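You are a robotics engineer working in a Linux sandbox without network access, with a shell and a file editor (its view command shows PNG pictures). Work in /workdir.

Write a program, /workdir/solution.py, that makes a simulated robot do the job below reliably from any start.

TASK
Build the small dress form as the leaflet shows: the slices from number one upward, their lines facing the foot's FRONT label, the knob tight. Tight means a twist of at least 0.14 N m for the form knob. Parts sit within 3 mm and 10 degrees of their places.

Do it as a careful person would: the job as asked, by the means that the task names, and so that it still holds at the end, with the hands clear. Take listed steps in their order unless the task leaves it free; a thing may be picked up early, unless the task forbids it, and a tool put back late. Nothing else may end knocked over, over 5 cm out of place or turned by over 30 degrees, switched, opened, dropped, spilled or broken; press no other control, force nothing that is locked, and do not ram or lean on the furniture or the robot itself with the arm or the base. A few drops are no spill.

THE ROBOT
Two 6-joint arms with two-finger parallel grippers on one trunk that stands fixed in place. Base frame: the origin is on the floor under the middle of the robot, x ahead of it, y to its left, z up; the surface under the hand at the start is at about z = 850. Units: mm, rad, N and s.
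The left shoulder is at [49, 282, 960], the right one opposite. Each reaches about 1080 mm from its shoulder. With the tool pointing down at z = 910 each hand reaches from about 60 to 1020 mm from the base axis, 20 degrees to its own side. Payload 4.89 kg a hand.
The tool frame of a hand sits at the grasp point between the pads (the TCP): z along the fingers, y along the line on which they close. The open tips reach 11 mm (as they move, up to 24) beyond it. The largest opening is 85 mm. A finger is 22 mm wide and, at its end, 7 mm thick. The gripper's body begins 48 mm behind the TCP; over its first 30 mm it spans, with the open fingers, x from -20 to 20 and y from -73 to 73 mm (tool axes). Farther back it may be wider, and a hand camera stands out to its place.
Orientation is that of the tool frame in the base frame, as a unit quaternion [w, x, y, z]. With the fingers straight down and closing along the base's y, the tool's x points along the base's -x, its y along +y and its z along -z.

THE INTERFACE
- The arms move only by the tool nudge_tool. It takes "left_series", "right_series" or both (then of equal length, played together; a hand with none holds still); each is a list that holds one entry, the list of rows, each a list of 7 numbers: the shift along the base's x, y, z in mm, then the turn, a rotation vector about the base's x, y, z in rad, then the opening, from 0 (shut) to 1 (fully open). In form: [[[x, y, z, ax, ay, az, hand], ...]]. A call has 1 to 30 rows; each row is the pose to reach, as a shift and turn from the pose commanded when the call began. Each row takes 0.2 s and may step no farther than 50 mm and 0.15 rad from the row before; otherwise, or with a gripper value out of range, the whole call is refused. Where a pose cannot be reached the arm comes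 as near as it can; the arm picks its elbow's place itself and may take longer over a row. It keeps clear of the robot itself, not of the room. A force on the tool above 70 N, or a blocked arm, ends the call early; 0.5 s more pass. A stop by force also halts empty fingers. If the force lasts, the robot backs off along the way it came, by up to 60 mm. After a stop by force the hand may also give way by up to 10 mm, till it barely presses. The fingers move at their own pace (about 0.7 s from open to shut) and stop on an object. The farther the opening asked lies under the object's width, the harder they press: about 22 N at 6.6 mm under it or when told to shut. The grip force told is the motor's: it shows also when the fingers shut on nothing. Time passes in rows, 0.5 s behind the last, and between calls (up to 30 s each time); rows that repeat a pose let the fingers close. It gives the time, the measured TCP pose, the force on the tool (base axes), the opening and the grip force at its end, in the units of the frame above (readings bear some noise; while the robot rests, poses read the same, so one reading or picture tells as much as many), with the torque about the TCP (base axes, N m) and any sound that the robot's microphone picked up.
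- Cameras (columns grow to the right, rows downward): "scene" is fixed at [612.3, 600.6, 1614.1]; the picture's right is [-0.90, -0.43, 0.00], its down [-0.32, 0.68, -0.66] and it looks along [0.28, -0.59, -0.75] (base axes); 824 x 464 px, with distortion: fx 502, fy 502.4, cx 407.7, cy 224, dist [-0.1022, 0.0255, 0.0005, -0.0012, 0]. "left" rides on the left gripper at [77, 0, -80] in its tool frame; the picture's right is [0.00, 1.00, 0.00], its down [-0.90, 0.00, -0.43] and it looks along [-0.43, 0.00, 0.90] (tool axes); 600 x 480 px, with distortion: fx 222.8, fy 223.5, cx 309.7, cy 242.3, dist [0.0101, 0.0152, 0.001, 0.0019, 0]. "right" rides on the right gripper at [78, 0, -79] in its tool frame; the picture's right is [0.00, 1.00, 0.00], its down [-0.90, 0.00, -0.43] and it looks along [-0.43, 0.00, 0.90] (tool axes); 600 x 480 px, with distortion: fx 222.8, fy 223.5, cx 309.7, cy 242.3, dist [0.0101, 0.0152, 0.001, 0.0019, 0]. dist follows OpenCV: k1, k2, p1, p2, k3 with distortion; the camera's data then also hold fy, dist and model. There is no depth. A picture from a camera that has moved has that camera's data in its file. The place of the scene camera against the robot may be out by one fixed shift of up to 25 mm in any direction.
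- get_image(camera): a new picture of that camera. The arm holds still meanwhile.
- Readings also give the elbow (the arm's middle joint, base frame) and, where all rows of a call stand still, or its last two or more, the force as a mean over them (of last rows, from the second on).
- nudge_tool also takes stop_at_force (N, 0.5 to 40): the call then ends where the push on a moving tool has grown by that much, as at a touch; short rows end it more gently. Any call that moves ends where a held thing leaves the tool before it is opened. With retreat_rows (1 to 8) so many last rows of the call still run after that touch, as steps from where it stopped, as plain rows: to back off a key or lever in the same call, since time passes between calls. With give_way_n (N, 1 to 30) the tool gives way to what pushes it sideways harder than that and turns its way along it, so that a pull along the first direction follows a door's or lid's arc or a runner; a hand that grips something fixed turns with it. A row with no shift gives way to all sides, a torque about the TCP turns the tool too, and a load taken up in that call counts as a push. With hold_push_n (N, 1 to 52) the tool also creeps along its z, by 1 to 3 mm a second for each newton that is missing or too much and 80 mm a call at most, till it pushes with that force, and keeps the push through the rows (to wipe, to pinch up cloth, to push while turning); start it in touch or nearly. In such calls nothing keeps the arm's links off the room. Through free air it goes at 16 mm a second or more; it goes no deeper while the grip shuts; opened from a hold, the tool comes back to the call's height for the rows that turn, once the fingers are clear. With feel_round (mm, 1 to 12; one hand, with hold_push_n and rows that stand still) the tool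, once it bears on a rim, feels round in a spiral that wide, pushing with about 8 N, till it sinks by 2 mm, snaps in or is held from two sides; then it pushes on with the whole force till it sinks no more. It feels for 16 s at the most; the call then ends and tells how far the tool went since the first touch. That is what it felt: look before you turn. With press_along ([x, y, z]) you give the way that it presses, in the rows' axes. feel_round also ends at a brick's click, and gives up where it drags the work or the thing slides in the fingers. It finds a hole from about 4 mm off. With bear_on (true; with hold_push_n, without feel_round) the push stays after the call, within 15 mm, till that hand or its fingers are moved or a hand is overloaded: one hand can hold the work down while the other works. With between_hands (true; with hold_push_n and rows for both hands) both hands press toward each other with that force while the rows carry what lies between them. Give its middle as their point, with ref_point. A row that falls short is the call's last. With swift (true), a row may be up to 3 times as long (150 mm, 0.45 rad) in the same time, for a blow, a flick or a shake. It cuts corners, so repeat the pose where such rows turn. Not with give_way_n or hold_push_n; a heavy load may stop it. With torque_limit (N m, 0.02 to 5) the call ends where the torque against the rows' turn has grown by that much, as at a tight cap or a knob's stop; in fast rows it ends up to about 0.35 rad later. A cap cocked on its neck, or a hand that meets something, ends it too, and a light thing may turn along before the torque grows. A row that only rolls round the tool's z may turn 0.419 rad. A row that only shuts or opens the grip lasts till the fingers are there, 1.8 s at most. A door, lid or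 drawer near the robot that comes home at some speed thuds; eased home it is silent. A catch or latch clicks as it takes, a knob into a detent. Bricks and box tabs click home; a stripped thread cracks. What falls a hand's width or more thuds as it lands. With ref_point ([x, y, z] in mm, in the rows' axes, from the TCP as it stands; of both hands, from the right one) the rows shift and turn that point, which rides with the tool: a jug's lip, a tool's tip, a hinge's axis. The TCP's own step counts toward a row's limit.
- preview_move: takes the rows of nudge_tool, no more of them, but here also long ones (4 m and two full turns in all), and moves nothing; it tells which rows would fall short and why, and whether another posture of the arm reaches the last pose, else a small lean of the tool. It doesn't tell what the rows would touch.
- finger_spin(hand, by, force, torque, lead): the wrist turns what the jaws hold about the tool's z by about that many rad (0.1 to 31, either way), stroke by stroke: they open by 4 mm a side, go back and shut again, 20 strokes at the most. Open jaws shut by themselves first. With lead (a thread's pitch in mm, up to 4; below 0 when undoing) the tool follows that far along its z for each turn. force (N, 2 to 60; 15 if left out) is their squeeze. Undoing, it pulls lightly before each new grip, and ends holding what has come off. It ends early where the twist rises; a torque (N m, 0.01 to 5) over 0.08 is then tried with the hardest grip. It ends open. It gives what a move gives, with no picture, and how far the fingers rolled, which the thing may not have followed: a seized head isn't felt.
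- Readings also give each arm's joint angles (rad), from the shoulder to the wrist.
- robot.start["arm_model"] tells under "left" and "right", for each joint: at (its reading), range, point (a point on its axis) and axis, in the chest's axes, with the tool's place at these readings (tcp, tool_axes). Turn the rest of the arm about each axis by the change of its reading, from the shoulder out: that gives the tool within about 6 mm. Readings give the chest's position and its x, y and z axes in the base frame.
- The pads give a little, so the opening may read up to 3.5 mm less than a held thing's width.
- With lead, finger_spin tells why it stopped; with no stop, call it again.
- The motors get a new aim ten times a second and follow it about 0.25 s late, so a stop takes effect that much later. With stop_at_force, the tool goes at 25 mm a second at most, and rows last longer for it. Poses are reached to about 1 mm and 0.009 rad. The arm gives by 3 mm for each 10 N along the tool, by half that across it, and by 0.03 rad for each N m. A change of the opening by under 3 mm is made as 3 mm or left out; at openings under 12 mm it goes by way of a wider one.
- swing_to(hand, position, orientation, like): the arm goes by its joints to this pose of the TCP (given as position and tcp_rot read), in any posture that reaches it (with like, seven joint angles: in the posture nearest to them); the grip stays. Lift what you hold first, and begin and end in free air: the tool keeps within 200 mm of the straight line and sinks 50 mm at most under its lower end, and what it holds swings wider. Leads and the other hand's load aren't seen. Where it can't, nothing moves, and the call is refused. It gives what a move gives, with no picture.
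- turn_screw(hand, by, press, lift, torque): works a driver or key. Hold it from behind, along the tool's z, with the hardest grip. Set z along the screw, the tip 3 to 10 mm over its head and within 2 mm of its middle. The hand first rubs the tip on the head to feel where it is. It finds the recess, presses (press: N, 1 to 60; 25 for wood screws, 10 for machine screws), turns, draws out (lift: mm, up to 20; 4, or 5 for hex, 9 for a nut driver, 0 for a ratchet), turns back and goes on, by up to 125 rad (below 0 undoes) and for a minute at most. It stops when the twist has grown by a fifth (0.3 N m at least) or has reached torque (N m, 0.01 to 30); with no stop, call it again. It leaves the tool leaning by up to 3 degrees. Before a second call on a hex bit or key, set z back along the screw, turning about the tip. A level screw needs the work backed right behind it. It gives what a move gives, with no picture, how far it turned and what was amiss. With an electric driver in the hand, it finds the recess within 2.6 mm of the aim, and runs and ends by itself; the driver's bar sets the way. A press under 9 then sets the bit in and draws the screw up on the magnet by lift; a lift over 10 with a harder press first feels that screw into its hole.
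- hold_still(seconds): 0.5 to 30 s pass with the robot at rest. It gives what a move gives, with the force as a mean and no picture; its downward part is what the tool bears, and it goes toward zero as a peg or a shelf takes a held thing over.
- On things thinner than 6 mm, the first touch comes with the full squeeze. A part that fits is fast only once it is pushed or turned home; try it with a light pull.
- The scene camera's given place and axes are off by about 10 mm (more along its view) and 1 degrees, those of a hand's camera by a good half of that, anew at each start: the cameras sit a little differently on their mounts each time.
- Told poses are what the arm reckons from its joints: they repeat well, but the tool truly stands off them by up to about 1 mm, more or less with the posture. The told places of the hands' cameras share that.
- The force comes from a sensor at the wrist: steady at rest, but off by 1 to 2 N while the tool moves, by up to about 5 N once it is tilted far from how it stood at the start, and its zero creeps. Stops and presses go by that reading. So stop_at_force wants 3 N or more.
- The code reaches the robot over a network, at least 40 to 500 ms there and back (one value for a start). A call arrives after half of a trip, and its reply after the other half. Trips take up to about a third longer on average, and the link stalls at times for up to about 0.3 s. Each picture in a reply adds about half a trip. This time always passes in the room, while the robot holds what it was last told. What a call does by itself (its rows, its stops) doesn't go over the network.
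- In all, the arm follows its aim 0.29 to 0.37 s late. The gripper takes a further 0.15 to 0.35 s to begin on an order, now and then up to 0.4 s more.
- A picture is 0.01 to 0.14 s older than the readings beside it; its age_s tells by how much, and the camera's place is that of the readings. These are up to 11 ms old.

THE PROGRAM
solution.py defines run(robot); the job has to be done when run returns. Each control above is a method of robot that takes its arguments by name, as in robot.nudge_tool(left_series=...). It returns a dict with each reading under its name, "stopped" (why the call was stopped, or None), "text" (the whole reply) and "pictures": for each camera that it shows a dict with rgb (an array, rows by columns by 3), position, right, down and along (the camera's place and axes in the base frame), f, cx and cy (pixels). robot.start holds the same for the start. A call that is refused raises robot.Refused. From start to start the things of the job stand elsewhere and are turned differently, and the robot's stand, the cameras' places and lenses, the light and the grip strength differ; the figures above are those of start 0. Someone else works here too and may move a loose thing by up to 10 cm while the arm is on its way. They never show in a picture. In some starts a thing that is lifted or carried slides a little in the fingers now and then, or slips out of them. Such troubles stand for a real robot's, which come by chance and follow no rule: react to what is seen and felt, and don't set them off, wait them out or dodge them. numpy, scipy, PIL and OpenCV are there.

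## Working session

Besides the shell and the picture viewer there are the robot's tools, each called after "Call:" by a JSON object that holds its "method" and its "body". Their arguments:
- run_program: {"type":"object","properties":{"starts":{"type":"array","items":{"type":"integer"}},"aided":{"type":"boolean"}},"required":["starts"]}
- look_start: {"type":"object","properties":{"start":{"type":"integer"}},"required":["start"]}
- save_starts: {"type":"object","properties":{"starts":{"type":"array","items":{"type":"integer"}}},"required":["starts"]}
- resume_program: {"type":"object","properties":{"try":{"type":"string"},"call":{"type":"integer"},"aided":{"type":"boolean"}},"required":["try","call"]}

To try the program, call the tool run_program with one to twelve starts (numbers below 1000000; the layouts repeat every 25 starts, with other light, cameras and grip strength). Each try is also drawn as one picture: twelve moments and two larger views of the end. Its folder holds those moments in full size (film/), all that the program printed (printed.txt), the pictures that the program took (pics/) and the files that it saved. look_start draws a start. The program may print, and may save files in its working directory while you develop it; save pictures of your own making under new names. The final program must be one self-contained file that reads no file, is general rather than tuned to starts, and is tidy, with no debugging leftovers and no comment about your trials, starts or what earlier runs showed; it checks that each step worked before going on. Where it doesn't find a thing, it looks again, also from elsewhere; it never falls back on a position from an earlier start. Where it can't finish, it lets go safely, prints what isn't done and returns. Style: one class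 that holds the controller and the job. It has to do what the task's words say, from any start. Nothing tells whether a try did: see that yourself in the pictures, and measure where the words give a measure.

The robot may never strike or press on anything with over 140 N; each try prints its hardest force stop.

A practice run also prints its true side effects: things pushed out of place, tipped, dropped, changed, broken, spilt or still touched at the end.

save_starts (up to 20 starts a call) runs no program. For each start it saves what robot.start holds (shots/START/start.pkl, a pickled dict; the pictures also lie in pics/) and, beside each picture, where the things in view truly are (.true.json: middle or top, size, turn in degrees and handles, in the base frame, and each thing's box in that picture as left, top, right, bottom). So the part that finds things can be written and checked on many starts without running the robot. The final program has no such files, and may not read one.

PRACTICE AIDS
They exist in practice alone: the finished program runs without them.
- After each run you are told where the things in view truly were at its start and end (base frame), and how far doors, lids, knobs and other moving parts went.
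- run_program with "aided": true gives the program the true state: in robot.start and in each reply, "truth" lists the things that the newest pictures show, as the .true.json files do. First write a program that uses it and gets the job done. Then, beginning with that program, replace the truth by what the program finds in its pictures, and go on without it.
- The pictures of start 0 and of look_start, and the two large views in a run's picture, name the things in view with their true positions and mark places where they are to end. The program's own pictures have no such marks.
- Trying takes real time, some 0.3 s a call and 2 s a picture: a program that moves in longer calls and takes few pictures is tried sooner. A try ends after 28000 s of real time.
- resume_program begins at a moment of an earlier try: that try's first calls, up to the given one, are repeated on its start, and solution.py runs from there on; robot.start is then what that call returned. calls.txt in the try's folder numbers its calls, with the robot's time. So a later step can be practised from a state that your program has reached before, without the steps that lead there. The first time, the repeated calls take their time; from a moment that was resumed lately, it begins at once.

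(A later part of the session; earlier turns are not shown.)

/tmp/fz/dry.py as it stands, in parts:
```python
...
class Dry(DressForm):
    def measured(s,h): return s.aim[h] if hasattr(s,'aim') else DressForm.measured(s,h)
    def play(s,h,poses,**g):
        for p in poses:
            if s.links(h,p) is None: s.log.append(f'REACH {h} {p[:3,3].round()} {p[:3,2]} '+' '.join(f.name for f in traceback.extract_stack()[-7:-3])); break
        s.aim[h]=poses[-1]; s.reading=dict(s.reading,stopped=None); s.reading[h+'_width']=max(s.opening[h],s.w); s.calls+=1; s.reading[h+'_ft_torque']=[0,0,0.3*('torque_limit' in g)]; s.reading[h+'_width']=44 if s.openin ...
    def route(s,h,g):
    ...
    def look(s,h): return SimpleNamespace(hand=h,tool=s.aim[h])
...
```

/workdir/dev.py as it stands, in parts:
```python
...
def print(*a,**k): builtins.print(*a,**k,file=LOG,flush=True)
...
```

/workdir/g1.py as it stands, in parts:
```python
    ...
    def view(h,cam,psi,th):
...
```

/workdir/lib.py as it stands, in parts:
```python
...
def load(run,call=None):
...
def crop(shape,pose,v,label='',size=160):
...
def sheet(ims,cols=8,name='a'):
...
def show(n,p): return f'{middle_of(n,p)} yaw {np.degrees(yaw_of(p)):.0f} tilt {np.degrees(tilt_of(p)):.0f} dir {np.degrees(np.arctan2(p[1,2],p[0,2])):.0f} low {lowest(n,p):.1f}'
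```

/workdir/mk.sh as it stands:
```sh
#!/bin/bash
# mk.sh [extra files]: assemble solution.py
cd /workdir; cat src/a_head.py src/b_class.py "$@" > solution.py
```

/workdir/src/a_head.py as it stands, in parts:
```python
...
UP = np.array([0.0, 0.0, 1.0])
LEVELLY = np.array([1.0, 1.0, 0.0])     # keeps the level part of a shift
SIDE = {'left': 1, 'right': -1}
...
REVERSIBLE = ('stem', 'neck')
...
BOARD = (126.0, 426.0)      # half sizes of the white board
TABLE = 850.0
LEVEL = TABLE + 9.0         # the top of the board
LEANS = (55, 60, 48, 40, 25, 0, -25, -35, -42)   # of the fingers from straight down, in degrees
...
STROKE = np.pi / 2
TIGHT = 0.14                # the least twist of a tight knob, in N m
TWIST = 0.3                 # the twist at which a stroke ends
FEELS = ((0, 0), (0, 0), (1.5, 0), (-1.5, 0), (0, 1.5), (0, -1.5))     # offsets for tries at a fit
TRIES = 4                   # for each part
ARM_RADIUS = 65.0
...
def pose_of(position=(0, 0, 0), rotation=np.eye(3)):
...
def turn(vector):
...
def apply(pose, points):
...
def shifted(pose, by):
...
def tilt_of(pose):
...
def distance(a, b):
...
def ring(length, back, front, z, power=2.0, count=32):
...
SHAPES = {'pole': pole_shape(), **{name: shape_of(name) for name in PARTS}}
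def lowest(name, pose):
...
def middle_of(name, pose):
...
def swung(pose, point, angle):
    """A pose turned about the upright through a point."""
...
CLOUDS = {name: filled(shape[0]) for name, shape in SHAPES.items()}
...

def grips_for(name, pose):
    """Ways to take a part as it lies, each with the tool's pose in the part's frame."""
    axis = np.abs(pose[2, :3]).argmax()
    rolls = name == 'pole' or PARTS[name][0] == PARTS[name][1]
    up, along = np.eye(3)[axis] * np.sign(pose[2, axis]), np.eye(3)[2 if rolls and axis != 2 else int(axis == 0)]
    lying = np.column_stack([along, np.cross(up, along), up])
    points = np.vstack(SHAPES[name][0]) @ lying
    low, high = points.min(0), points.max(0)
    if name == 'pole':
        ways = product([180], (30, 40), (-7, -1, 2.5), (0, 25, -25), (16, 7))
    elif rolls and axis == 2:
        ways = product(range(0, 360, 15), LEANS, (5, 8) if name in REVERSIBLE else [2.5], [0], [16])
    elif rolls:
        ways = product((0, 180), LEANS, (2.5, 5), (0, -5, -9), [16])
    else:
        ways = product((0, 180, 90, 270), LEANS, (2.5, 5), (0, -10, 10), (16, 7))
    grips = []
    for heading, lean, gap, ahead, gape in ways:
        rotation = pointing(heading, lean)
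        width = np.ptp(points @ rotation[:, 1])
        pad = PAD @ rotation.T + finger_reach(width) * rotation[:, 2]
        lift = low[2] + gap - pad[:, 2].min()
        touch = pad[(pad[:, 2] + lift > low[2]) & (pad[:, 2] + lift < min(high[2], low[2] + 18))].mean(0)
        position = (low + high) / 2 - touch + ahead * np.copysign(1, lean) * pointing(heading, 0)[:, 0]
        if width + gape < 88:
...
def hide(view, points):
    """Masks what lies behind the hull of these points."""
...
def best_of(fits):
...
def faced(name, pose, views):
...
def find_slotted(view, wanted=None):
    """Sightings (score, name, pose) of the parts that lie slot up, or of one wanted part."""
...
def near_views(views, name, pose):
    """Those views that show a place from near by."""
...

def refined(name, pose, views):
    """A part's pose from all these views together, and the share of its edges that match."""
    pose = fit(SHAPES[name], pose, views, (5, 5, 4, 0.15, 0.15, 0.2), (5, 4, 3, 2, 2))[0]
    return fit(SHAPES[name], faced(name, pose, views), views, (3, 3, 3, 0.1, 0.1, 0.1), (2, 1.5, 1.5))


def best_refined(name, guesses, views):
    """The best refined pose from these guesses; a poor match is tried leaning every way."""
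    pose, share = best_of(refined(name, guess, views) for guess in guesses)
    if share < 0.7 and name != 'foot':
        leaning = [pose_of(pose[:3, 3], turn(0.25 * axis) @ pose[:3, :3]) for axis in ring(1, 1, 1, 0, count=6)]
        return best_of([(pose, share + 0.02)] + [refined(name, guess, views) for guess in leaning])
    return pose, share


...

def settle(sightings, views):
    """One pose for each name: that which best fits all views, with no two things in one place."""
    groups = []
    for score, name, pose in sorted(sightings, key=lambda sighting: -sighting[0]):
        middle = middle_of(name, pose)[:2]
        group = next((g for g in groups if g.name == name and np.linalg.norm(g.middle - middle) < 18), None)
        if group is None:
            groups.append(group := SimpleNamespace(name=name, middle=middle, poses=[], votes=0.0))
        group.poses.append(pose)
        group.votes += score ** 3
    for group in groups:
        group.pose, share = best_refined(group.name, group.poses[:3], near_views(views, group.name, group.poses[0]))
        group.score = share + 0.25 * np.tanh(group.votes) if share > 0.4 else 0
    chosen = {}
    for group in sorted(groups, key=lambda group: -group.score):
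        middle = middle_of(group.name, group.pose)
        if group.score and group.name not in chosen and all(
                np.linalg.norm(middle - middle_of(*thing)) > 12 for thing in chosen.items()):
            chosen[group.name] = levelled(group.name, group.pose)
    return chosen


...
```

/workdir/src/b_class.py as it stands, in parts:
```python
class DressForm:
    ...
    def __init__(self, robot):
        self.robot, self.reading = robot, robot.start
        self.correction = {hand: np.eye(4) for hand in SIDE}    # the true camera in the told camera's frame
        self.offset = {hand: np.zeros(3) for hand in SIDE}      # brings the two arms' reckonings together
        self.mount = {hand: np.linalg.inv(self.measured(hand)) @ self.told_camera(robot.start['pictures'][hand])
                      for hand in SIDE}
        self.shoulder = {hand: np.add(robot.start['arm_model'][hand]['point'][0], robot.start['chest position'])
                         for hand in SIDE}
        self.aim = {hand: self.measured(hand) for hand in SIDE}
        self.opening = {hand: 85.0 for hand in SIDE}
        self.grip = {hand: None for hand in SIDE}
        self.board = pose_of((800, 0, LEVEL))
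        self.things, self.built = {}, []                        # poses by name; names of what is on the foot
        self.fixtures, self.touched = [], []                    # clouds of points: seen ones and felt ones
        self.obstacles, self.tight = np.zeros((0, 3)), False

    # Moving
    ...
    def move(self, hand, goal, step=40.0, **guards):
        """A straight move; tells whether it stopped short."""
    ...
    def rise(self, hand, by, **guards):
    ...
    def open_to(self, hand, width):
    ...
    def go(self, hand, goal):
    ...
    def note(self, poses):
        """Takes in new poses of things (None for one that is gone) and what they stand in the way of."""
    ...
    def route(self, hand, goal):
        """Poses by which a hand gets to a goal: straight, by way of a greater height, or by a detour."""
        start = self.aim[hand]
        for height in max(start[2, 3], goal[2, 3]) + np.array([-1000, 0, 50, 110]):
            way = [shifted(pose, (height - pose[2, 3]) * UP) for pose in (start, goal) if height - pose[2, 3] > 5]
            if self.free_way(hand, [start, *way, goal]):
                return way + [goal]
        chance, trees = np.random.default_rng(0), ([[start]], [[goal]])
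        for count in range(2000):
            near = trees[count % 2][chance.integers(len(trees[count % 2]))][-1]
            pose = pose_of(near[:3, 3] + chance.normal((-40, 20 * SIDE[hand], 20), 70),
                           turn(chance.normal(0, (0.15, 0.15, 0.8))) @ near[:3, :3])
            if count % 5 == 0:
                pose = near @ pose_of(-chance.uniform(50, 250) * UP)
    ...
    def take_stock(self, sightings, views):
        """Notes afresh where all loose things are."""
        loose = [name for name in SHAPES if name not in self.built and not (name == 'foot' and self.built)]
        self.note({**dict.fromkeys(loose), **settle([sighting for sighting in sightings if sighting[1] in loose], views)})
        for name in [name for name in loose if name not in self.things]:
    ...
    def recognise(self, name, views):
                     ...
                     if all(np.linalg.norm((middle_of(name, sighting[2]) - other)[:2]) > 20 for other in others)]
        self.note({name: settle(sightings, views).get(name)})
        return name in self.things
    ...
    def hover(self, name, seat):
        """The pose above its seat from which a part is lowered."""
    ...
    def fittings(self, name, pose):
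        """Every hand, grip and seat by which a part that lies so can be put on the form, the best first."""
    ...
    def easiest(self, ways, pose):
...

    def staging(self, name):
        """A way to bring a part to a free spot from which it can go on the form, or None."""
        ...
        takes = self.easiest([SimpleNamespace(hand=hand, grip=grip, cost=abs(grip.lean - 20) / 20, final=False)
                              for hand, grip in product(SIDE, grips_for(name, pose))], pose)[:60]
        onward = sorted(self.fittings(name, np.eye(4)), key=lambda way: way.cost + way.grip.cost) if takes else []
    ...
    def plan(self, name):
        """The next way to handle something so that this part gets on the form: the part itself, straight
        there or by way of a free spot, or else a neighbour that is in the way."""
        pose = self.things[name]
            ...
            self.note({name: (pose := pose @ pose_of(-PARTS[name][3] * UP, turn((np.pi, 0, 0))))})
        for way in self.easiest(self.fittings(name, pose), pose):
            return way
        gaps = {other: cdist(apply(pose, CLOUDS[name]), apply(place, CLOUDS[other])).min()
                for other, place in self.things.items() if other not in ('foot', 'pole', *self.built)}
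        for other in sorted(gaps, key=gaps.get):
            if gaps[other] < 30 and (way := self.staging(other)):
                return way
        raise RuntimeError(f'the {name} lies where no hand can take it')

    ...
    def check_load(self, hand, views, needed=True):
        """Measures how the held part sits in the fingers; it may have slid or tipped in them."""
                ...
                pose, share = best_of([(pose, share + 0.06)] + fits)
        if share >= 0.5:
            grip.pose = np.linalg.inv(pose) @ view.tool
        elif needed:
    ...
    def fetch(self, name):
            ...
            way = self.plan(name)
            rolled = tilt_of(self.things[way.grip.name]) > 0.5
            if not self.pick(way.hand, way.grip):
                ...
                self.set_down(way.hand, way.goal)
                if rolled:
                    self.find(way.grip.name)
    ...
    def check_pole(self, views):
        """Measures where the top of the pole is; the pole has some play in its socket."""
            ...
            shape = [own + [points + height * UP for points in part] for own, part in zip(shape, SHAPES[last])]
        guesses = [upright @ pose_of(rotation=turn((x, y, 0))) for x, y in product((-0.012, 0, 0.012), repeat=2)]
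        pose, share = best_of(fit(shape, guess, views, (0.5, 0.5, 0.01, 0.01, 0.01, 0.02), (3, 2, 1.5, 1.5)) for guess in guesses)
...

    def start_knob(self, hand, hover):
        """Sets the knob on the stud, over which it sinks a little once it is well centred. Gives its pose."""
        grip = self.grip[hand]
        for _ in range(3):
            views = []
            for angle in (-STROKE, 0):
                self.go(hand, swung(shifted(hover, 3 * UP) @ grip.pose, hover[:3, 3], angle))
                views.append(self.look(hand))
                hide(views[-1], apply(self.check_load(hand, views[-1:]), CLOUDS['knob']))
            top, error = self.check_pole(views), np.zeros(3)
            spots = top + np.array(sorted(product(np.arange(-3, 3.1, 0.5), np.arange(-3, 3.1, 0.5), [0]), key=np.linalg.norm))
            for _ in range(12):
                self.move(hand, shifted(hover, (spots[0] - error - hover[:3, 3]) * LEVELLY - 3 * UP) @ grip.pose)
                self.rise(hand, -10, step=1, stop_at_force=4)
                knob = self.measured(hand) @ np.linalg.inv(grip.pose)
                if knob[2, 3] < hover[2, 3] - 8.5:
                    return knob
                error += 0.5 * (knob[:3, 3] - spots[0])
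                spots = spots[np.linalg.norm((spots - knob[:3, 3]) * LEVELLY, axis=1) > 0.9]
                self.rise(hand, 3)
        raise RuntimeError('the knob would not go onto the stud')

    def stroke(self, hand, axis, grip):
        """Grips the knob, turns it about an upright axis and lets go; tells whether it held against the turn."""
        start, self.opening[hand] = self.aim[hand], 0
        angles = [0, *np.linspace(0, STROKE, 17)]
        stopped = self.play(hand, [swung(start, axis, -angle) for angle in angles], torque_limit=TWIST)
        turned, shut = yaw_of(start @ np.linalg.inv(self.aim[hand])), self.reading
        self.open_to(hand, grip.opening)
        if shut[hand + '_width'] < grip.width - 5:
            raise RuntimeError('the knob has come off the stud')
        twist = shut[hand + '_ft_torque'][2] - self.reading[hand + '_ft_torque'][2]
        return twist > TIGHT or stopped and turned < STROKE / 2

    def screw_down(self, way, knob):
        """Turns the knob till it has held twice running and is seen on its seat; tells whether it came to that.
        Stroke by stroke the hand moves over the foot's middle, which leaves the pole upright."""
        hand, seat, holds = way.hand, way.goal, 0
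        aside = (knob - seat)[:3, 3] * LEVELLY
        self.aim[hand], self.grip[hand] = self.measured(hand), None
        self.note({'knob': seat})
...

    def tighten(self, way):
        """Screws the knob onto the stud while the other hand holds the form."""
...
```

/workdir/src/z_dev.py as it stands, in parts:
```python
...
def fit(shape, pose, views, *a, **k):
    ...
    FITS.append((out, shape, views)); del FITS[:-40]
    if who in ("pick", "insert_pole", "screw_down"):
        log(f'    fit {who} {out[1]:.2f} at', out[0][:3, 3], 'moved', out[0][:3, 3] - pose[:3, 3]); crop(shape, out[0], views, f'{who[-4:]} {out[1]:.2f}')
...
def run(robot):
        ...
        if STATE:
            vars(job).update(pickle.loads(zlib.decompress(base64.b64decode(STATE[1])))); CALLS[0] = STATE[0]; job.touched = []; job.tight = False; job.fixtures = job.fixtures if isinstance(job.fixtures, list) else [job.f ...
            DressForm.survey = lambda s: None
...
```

```bash
cd /workdir && cp src/a_head.py src/a_head.v29 && cp src/b_class.py src/b_class.v29 && python3 - <<'E'
def rep(a,b):
    global s
    assert s.count(a)==1,(a,s.count(a)); s=s.replace(a,b)
p='src/a_head.py'; s=open(p).read()
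rep("TWIST = 0.3                 # the twist at which a stroke ends\n","")
rep("TRIES = 4 ","TRIES = 5 ")
rep('''def grips_for(name, pose):
    """Ways to take a part as it lies, each with the tool's pose in the part's frame."""''',
'''def grips_for(name, pose, cramped=False):
    """Ways to take a part as it lies, each with the tool's pose in the part's frame. Where it is
    cramped, they also include shallow grips and those off its middle."""''')
rep('''    elif rolls and axis == 2:
        ways = product(range(0, 360, 15), LEANS, (5, 8) if name in REVERSIBLE else [2.5], [0], [16])
    elif rolls:
        ways = product((0, 180), LEANS, (2.5, 5), (0, -5, -9), [16])
    else:
        ways = product((0, 180, 90, 270), LEANS, (2.5, 5), (0, -10, 10), (16, 7))
''','''    elif rolls and axis == 2 and cramped:
        ways = product(range(0, 360, 10), LEANS, (2.5, min(high[2] - low[2] - 5, 12)), (0, -6, 6), [6])
    elif rolls and axis == 2:
        ways = product(range(0, 360, 15), LEANS, (5, 8) if name in REVERSIBLE else [2.5], [0], [16])
    elif rolls:
        ways = product((0, 180), LEANS, (2.5, 5), (0, -5, -9), [6 if cramped else 16])
    elif cramped:
        ways = product((0, 180, 90, 270), LEANS, (2.5, 5), (0, -9, 9, -18, 18), [3])
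    else:
        ways = product((0, 180, 90, 270), LEANS, (2.5, 5), (0, -10, 10), (16, 7))
''')
rep('''    """A part's pose from all these views together, and the share of its edges that match."""
    pose = fit(SHAPES[name], pose, views, (5, 5, 4, 0.15, 0.15, 0.2), (5, 4, 3, 2, 2))[0]
    return fit(SHAPES[name], faced(name, pose, views), views, (3, 3, 3, 0.1, 0.1, 0.1), (2, 1.5, 1.5))
''','''    """A part's pose from all these views together, and how well it matches; a sunken pose counts less."""
    pose = fit(SHAPES[name], pose, views, (5, 5, 4, 0.15, 0.15, 0.2), reaches)[0]
    pose, share = fit(SHAPES[name], faced(name, pose, views), views, (3, 3, 3, 0.1, 0.1, 0.1), (2, 1.5, 1.5))
    return pose, share - 0.03 * max(0, TABLE - 1.5 - lowest(name, pose))
''')
rep("def refined(name, pose, views):","def refined(name, pose, views, reaches=(5, 4, 3, 2, 2)):")
rep('''    """The best refined pose from these guesses; a poor match is tried leaning every way."""
    pose, share = best_of(refined(name, guess, views) for guess in guesses)
    if share < 0.7 and name != 'foot':
        leaning = [pose_of(pose[:3, 3], turn(0.25 * axis) @ pose[:3, :3]) for axis in ring(1, 1, 1, 0, count=6)]
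        return best_of([(pose, share + 0.02)] + [refined(name, guess, views) for guess in leaning])
    return pose, share
''','''    """The best refined pose from these guesses; a poor match is tried leaning and shifted every way."""
    pose, share = best_of(refined(name, guess, views) for guess in guesses)
    for _ in range(3 if name != 'foot' else 0):
        if not 0.25 < share < 0.7:
            break
        near = [pose_of(pose[:3, 3] + shift * axis, turn(lean * axis) @ pose[:3, :3])
                for axis in ring(1, 1, 1, 0, count=6) for shift, lean in ((0, 0.25), (3, 0))]
        other, better = best_of(refined(name, shifted(guess, max(0, TABLE - lowest(name, guess)) * UP), views, (3, 2))
                                for guess in near)
        if better < share + 0.02:
            break
        pose, share = other, better
    return pose, share
''')
open(p,'w').write(s)

p='src/b_class.py'; s=open(p).read()
rep("        self.obstacles, self.tight = np.zeros((0, 3)), False\n","        self.obstacles, self.tight, self.chance = np.zeros((0, 3)), False, np.random.default_rng(0)\n")
rep("chance, trees = np.random.default_rng(0), ([[start]], [[goal]])","chance, trees = self.chance, ([[start]], [[goal]])")
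rep("def staging(self, name):","def staging(self, name, cramped):")
rep("product(SIDE, grips_for(name, pose))], pose)[:60]","product(SIDE, grips_for(name, pose, cramped))], pose)[:60]")
rep('''        there or by way of a free spot, or else a neighbour that is in the way."""''','''        there or by way of a free spot, or else a neighbour that is in the way. A part that leans is
        first laid flat."""''')
rep('''        for way in self.easiest(self.fittings(name, pose), pose):
            return way
''','''        if not 0.06 < np.arccos(np.abs(pose[2, :3]).max()):
            for way in self.easiest(self.fittings(name, pose), pose):
                return way
''')
rep('''        for other in sorted(gaps, key=gaps.get):
            if gaps[other] < 30 and (way := self.staging(other)):
                return way
''','''        for cramped, other in product((False, True), sorted(gaps, key=gaps.get)):
            if gaps[other] < 30 and (way := self.staging(other, cramped)):
                return way
''')
rep("rolled = tilt_of(self.things[way.grip.name]) > 0.5","leaned = tilt_of(self.things[way.grip.name]) > 0.06")
rep("                if rolled:","                if leaned:")
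rep('''        if share >= 0.5:
            grip.pose''','''        if grip.name == 'knob':                            # its plain outline tells little of how far off it is
            ray = (pose - view.camera)[:3, 3] / distance(pose, view.camera)
            pose = shifted(pose, -np.clip(ray @ (pose - guess)[:3, 3], -3, 3) * ray)
        if share >= 0.5:
            grip.pose''')
rep("product((-0.012, 0, 0.012), repeat=2)]","product(np.arange(-3, 4) * 0.011, repeat=2)]")
a=s.index("    def start_knob"); b=s.index("    def tighten")
s=s[:a]+'''    def start_knob(self, hand, hover):
        """Sets the knob on the stud, over which it sinks a little once it is well centred. Gives its pose.
        It is tried at the likeliest spot round the stud's seen place; each miss casts doubt on a spot."""
        grip, error = self.grip[hand], np.zeros(3)
        spots = np.array(list(product(np.arange(-5, 5.1, 0.5), np.arange(-5, 5.1, 0.5), [0])))
        doubt = (spots ** 2).sum(1) / 5
        for _ in range(4):
            views = []
            for angle in (-STROKE, 0):
                self.go(hand, swung(shifted(hover, 3 * UP) @ grip.pose, hover[:3, 3], angle))
                views.append(self.look(hand))
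                hide(views[-1], apply(self.check_load(hand, views[-1:]), CLOUDS['knob']))
            places = self.check_pole(views) + spots
            for _ in range(16):
                place = places[doubt.argmin()]
                self.move(hand, shifted(hover, (place - error - hover[:3, 3]) * LEVELLY - 3 * UP) @ grip.pose)
                self.rise(hand, -10, step=1, stop_at_force=4)
                knob = self.measured(hand) @ np.linalg.inv(grip.pose)
                if knob[2, 3] < hover[2, 3] - 8.5:
                    return knob
                error += 0.5 * (knob[:3, 3] - place)
                doubt += 2.5 * np.exp(-(np.linalg.norm((places - knob[:3, 3]) * LEVELLY, axis=1) / 0.9) ** 4)
                self.rise(hand, 3)
        raise RuntimeError('the knob would not go onto the stud')

    def stroke(self, hand, axis, grip):
        """Grips the knob, turns it about an upright axis and lets go; a tight knob slips between the pads.
        Gives the twist at the end. The sensor's zero shifts with the posture, so it is read there too."""
        start, self.opening[hand] = self.aim[hand], 0
        self.play(hand, [swung(start, axis, -angle) for angle in (0, *np.linspace(0, STROKE, 17))])
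        shut = self.reading
        self.open_to(hand, grip.opening)
        if shut[hand + '_width'] < grip.width - 5:
            raise RuntimeError('the knob has come off the stud')
        return shut[hand + '_ft_torque'][2] - self.reading[hand + '_ft_torque'][2]

    def knob_is_down(self, hand, seat):
        """Whether the knob is seen on its seat and not higher up the stud."""
        views = [self.look(hand)]
        knob, share = best_of(fit(SHAPES['knob'], shifted(seat, height * UP), views, (1, 1, 1.5, 0.004, 0.004, 0.01), (3, 2, 1.5, 1.5))
                              for height in (0, 2.5, 5, 7.5))
        return share > 0.45 and knob[2, 3] < seat[2, 3] + 1.5

    def screw_down(self, way, knob):
        """Turns the knob till it has held twice running and is seen on its seat; tells whether it came to that.
        Stroke by stroke the hand moves over the foot's middle, which leaves the pole upright."""
        hand, seat, holds = way.hand, way.goal, 0
        aside = (knob - seat)[:3, 3] * LEVELLY
        self.aim[hand], self.grip[hand] = self.measured(hand), None
        self.note({'knob': seat})
        for _ in range(45):
            holds = holds + 1 if self.stroke(hand, seat[:3, 3] + aside, way.grip) > TIGHT else 0
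            aside *= 0.85
            self.move(hand, shifted(seat @ way.grip.pose, aside - 3 * UP))
            if holds > 1 and self.knob_is_down(hand, seat):
                return True
        return False

'''+s[b:]
open(p,'w').write(s)
p='src/z_dev.py'; s=open(p).read()
rep('''    if who in ("pick", "insert_pole", "screw_down"):''','''    if who in ("pick", "insert_pole") or sys._getframe(min(3, 3)).f_code.co_name == 'knob_is_down':''')
rep("vars(job).update(pickle","job.chance = np.random.default_rng(0); vars(job).update(pickle")
open(p,'w').write(s)
E
sed -i "s/s.reading\[h+'_ft_torque'\]=\[0,0,0.3\*('torque_limit' in g)\]/s.reading[h+'_ft_torque']=[0,0,0.3*(len(poses)==18)]/" dry.py
./mk.sh; cat > t34.py <<'E'
from lib import *
from multiprocessing import Pool
import re
cv2.setNumThreads(1)
def one(run):
    d,views=load(run); V=views(0,42)[:18]; old=dict(d.things); d.things={}; t=time.time()
    sight=[s for v in V for s in find_slotted(v)]; t1=time.time()-t; t=time.time(); d.take_stock(sight,V); out=[]
    for n in SHAPES:
        a,b=old.get(n),d.things.get(n)
        if a is None or b is None: 
            if a is not b: out.append(f'{n} {"NEW "+show(n,b) if a is None else "GONE"}')
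        elif n!='pole' and (np.linalg.norm(middle_of(n,a)-middle_of(n,b))>1.5 or abs(tilt_of(a)-tilt_of(b))>0.05 or 0.06<tilt_of(b)): out.append(f'{n} {show(n,a)} -> {show(n,b)}')
    return f'{run} {t1:.0f}s {time.time()-t:.0f}s '+'\n      '.join(out)
runs=sys.argv[1:] or [os.path.basename(r) for r in sorted(glob.glob('runs/029*'))]
for r in Pool(2).imap(one,runs): print(r,flush=True)
E
sed -i '1a import os' t34.py; OMP_NUM_THREADS=1 timeout 560 python3 t34.py 2>&1 | cut -c1-200
```

```text
029_start126 24s 16s slice 9 [ 907.62 -452.97  867.08] yaw -88 tilt 0 dir 0 low 860.7 -> [ 907.77 -453.01  865.43] yaw -88 tilt 0 dir 0 low 859.0
      neck [ 958.64 -211.15  858.83] yaw 95 tilt 42 dir 2 low 843.9 -> [ 960.24 -211.62  863.7 ] yaw 75 tilt 24 dir 1 low 850.8
029_start127 23s 18s 
029_start129 20s 18s neck [944.84 -91.98 859.81] yaw 120 tilt 15 dir 73 low 848.4 -> [944.74 -91.86 860.24] yaw 122 tilt 15 dir 77 low 848.9
029_start131 19s 20s 
029_start133 18s 16s 
029_start134 19s 16s 
029_start136 18s 14s hem plate [685.97 404.94 862.81] yaw 97 tilt 12 dir 90 low 849.7 -> [686.02 404.79 862.97] yaw 97 tilt 12 dir 89 low 849.9
      slice 8 [677.94 324.1  865.43] yaw -3 tilt 0 dir 0 low 859.0 -> [678.04 323.68 865.06] yaw -3 tilt 9 dir -99 low 854.9
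029_start139 22s 41s stem [976.62  92.36 863.4 ] yaw 90 tilt 90 dir -0 low 850.0 -> [976.62  92.36 863.4 ] yaw 90 tilt 90 dir -0 low 850.0
029_start143 20s 44s 
029_start146 16s 15s slice 9 [ 857.65 -353.26  866.94] yaw -88 tilt 0 dir 0 low 860.5 -> [ 857.95 -353.67  865.43] yaw -89 tilt 0 dir 0 low 859.0
029_start147 17s 15s 
029_start148 17s 18s 
```

```bash
cd /workdir && python3 - <<'E'
def rep(a,b,n=1):
    global s
    assert s.count(a)==n,(a,s.count(a)); s=s.replace(a,b)
p='src/a_head.py'; s=open(p).read()
rep('''def refined(name, pose, views, reaches=(5, 4, 3, 2, 2)):''','''def sunken(name, pose, board):
    """How deep a part at this pose would lie in the table or the board."""
    x, y, z = apply(np.linalg.inv(board) @ pose, np.vstack(SHAPES[name][0])).T
    inside = np.minimum(BOARD[0] - np.abs(x), BOARD[1] - np.abs(y)) - 4
    return max(0, TABLE - LEVEL - z.min(), np.minimum(inside, -z).max())


def refined(name, pose, views, board, reaches=(5, 4, 3, 2, 2)):''')
rep("share - 0.03 * max(0, TABLE - 1.5 - lowest(name, pose))","share - 0.03 * max(0, sunken(name, pose, board) - 2)")
rep("def best_refined(name, guesses, views):","def best_refined(name, guesses, views, board):")
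rep("best_of(refined(name, guess, views) for guess in guesses)","best_of(refined(name, guess, views, board) for guess in guesses)")
rep("""best_of(refined(name, shifted(guess, max(0, TABLE - lowest(name, guess)) * UP), views, (3, 2))
                                for guess in near)""","""best_of(refined(name, shifted(guess, sunken(name, guess, board) * UP), views, board, (3, 2))
                                for guess in near)""")
rep("def settle(sightings, views):","def settle(sightings, views, board):")
rep("near_views(views, group.name, group.poses[0]))","near_views(views, group.name, group.poses[0]), board)")
open(p,'w').write(s)
p='src/b_class.py'; s=open(p).read()
rep("if sighting[1] in loose], views)})","if sighting[1] in loose], views, self.board)})")
rep("settle(sightings, views).get(name)","settle(sightings, views, self.board).get(name)")
open(p,'w').write(s)
E
./mk.sh; OMP_NUM_THREADS=1 timeout 580 python3 t34.py 029_start126 029_start129 029_start136 026_start101 026_start104 026_start111 026_start112 026_start114 026_start119 026_start124 028_start120 028_start115 028_start107 028_start110 028_start113 028_start116 028_start103 028_start105 2>&1 | cut -c1-200
```

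```text
029_start126 22s 15s slice 9 [ 907.62 -452.97  867.08] yaw -88 tilt 0 dir 0 low 860.7 -> [ 907.77 -453.01  865.43] yaw -88 tilt 0 dir 0 low 859.0
      neck [ 958.64 -211.15  858.83] yaw 95 tilt 42 dir 2 low 843.9 -> [ 960.24 -211.62  863.7 ] yaw 75 tilt 24 dir 1 low 850.8
029_start129 18s 17s neck [944.84 -91.98 859.81] yaw 120 tilt 15 dir 73 low 848.4 -> [944.74 -91.86 860.24] yaw 122 tilt 15 dir 77 low 848.9
029_start136 18s 14s hem plate [685.97 404.94 862.81] yaw 97 tilt 12 dir 90 low 849.7 -> [686.02 404.79 862.97] yaw 97 tilt 12 dir 89 low 849.9
      slice 8 [677.94 324.1  865.43] yaw -3 tilt 0 dir 0 low 859.0 -> [678.02 323.7  865.02] yaw -3 tilt 8 dir -99 low 855.1
multiprocessing.pool.RemoteTraceback: 
"""
Traceback (most recent call last):
  File "/workdir/t34.py", line 7, in one
    d,views=load(run); V=views(0,42)[:18]; old=dict(d.things); d.things={}; t=time.time()
            ~~~~^^^^^
  File "/workdir/lib.py", line 5, in load
    d=object.__new__(DressForm); vars(d).update(pickle.load(open(f,'rb'))); d.note({})
                                                                            ~~~~~~^^^^
  File "/workdir/solution.py", line 801, in note
    self.obstacles = np.vstack([np.zeros((0, 3)), *self.fixtures, *self.touched,
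                                                                   ^^^^^^^^^^^^
AttributeError: 'DressForm' object has no attribute 'touched'
"""

The above exception was the direct cause of the following exception:

Traceback (most recent call last):
  File "/workdir/t34.py", line 16, in <module>
    for r in Pool(2).imap(one,runs): print(r,flush=True)
             ~~~~~~~~~~~~^^^^^^^^^^
AttributeError: 'DressForm' object has no attribute 'touched'
```

```bash
cd /workdir && sed -i 's/d=object.__new__(DressForm); vars(d).update(pickle.load(open(f,.rb.))); d.note({})/d=object.__new__(DressForm); d.touched=[]; d.chance=np.random.default_rng(0); vars(d).update(pickle.load(open(f,"rb"))); d.fixtures=d.fixtures if isinstance(d.fixtures,list) else [d.fixtures]; d.note({})/' lib.py && cat > t35.py <<'E'
from lib import *
d,views=load('029_start136'); V=views(0,42)[:18]; P=d.things['slice 8']; N=near_views(V,'slice 8',P)
G=sorted([s for v in V for s in find_slotted(v) if s[1]=='slice 8'],key=lambda s:-s[0])
for sc,n,p in G: 
    Q,s=refined(n,p,N,d.board); print(round(sc,2),show(n,p),'->',round(s,2),show(n,Q))
Q,s=refined('slice 8',P,N,d.board); print(s,show('slice 8',Q))
Q,s=best_refined('slice 8',[g[2] for g in G[:3]],N,d.board); print(s,show('slice 8',Q))
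sheet([crop(SHAPES['slice 8'],p,v,size=200) for p in (P,Q) for v in N[:8]],len(N[:8]))
E
OMP_NUM_THREADS=1 python3 t35.py
```

```text
0.95 [677.94 323.96 864.65] yaw -3 tilt 0 dir 79 low 858.1 -> 0.78 [678.04 323.68 865.06] yaw -3 tilt 9 dir -99 low 854.9
0.95 [677.77 324.16 864.58] yaw -2 tilt 0 dir -135 low 858.0 -> 0.79 [678.   323.77 864.93] yaw -2 tilt 7 dir -99 low 855.6
0.93 [677.98 324.1  864.92] yaw -3 tilt 0 dir -166 low 858.3 -> 0.79 [678.02 323.7  865.02] yaw -3 tilt 8 dir -99 low 855.1
0.92537314 [677.93 324.03 864.78] yaw -2 tilt 2 dir -105 low 857.6
0.7878451553395923 [678.02 323.7  865.02] yaw -3 tilt 8 dir -99 low 855.1
```

View /workdir/pics/a.png

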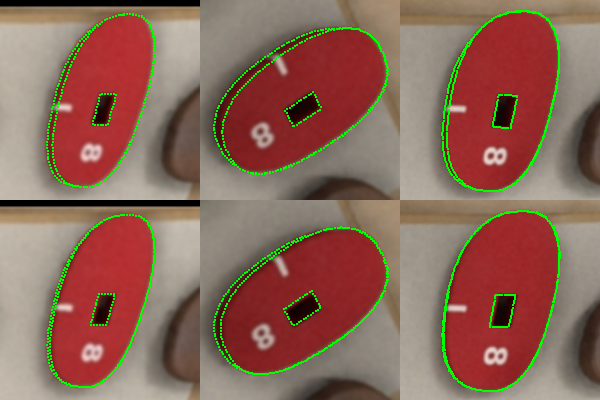

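```bash
cd /workdir && python3 - <<'E'
def rep(a,b,n=1):
    global s
    assert s.count(a)==n,(a,s.count(a)); s=s.replace(a,b)
p='src/a_head.py'; s=open(p).read()
rep("board, reaches=(5, 4, 3, 2, 2)):","board, reaches):")
rep("best_of(refined(name, guess, views, board) for guess in guesses)","best_of(refined(name, guess, views, board, reaches) for guess in guesses for reaches in ((5, 4, 3, 2, 2), (2, 2)))")
open(p,'w').write(s)
E
./mk.sh; OMP_NUM_THREADS=1 timeout 580 python3 t34.py 029_start126 029_start129 029_start136 026_start101 026_start104 026_start111 026_start112 026_start114 026_start119 026_start124 028_start120 028_start115 028_start107 028_start110 028_start113 028_start116 028_start103 028_start105 2>&1 | cut -c1-200
```

```text
029_start126 23s 18s slice 9 [ 907.62 -452.97  867.08] yaw -88 tilt 0 dir 0 low 860.7 -> [ 907.81 -453.07  865.43] yaw -88 tilt 0 dir 0 low 859.0
      neck [ 958.64 -211.15  858.83] yaw 95 tilt 42 dir 2 low 843.9 -> [ 960.2  -211.63  863.75] yaw 77 tilt 24 dir 1 low 850.9
029_start129 19s 21s neck [944.84 -91.98 859.81] yaw 120 tilt 15 dir 73 low 848.4 -> [944.74 -91.86 860.24] yaw 122 tilt 15 dir 77 low 848.9
029_start136 20s 18s hem plate [685.97 404.94 862.81] yaw 97 tilt 12 dir 90 low 849.7 -> [686.02 404.79 862.97] yaw 97 tilt 12 dir 89 low 849.9
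026_start101 19s 20s slice 9 [ 908.8  -455.57  863.5 ] yaw -91 tilt 0 dir 0 low 857.1 -> [ 908.62 -455.61  865.43] yaw -90 tilt 0 dir 0 low 859.0
      neck [ 960.02 -211.54  862.09] yaw 72 tilt 24 dir 4 low 849.3 -> [ 960.09 -211.57  862.01] yaw 74 tilt 24 dir 4 low 849.2
026_start104 19s 18s neck [944.8  -93.38 861.04] yaw 124 tilt 12 dir 86 low 850.2 -> [944.78 -93.39 861.03] yaw 125 tilt 12 dir 86 low 850.2
026_start111 22s 18s hem plate [686.05 405.32 862.22] yaw 97 tilt 12 dir 89 low 849.3 -> [686.06 405.35 862.19] yaw 97 tilt 12 dir 88 low 849.3
026_start112 18s 17s neck cap [977.61  26.9  853.46] yaw 158 tilt 0 dir 0 low 848.5 -> [977.21  27.26 855.  ] yaw 158 tilt 0 dir 0 low 850.0
026_start114 16s 40s stem [976.22  93.68 863.4 ] yaw 89 tilt 90 dir -1 low 850.0 -> [976.22  93.68 863.4 ] yaw 89 tilt 90 dir -1 low 850.0
026_start119 18s 18s 
026_start124 19s 19s 
028_start120 18s 17s slice 9 [ 856.88 -402.8   865.43] yaw -88 tilt 0 dir 0 low 859.0 -> [ 856.63 -402.28  867.13] yaw -88 tilt 0 dir 0 low 860.7
      neck [ 941.01 -156.    856.64] yaw 40 tilt 0 dir 0 low 848.5 -> [ 940.99 -156.03  858.15] yaw 40 tilt 0 dir 0 low 850.0
      neck cap [681.1  213.06 871.6 ] yaw 6 tilt 34 dir -88 low 858.8 -> [934.16 149.64 853.38] yaw 2 tilt 0 dir 0 low 848.4
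028_start115 20s 19s slice 9 [ 857.44 -452.43  867.53] yaw -88 tilt 0 dir 0 low 861.1 -> [ 858.2  -453.54  865.43] yaw -89 tilt 0 dir 0 low 859.0
028_start107 18s 18s 
028_start110 19s 18s slice 9 [ 856.24 -402.27  869.06] yaw -91 tilt 4 dir 64 low 860.0 -> [ 857.83 -402.32  865.43] yaw -88 tilt 0 dir 0 low 859.0
028_start113 20s 19s slice 9 [ 908.91 -405.21  863.89] yaw -91 tilt 0 dir 0 low 857.5 -> [ 908.83 -405.14  865.43] yaw -91 tilt 0 dir 0 low 859.0
028_start116 17s 18s 
028_start103 18s 20s 
028_start105 19s 17s slice 9 [ 893.01 -348.88  865.43] yaw 89 tilt 0 dir 0 low 859.0 -> [ 892.41 -348.06  867.84] yaw 90 tilt 0 dir 0 low 861.4
```

```bash
cd /workdir && cat > th.py <<'E'
import sys,re,glob
from collections import defaultdict
R=defaultdict(list); F=defaultdict(list)
for f in sorted(glob.glob(f'runs/{sys.argv[1]}_*/log.txt')):
    cur=None; n=0
    for l in open(f):
        if l.startswith('== add'): cur=' '.join(l.split()[2:-3])
        if 'rise<thread' in l and 'stopped' in l: R[cur].append(f[14:17])
        if ' thread<add' in l and 'stopped' in l: R[cur].append(f[14:17]+'side')
        if 'lower<' in l and 'stopped' in l:
            z=float(re.search(r'\[(.*?)\]',l)[1].split()[2]); F[cur].append((f[14:17],z))
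        if 'rise<insert' in l and 'stopped' in l: R[cur].append(f[14:17])
        if 'pick<' in l and 'stopped' in l: R[cur].append(f[14:17]+'pick')
from collections import Counter
for k in R: print(k,dict(Counter(R[k])))
for k in F:
    c=Counter(a for a,z in F[k]); m=[(a,[z for b,z in F[k] if b==a]) for a in c if c[a]>1]
    if m: print('bind',k,m)
E
python3 th.py '02[689]' | cut -c1-260
cat > t36.py <<'E'
from lib import *
ims=[]
for run in ('029_start133','029_start139'):
  d,views=load(run); V=views(0,42)[:18]
  for n in ('slice 9','slice 10','slice 8','slice 12'):
    P=d.things[n]; N=near_views(V,n,P); v=min(N,key=lambda v:np.linalg.norm((v.camera-P)[:2,3])+0.3*v.camera[2,3]); ims.append(crop(SHAPES[n],P,v,n,320))
sheet(ims,4)
E
OMP_NUM_THREADS=1 python3 t36.py
```

```text
stem {'101': 3, '108': 2, '114': 6, '107': 3, '113': 3, '115': 2}
slice 2 {'101': 1, '112': 1, '121': 1, '122': 1}
slice 12 {'101': 2, '146': 1}
pole {'102': 1, '107': 2, '109': 5}
slice 7 {'102pick': 1}
hem plate {'104pick': 4, '107pick': 1, '107': 3, '115side': 1}
slice 11 {'106pick': 1, '115pick': 1}
slice 10 {'108': 1, '113': 2}
slice 6 {'111': 1, '115pick': 1, '136': 1}
neck {'114': 1, '126': 6, '147': 1}
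slice 1 {'121': 1, '129': 24}
slice 8 {'122': 1, '113': 1}
neck cap {'131pick': 1}
bind slice 7 [('102', [1130.4, 1129.5])]
```

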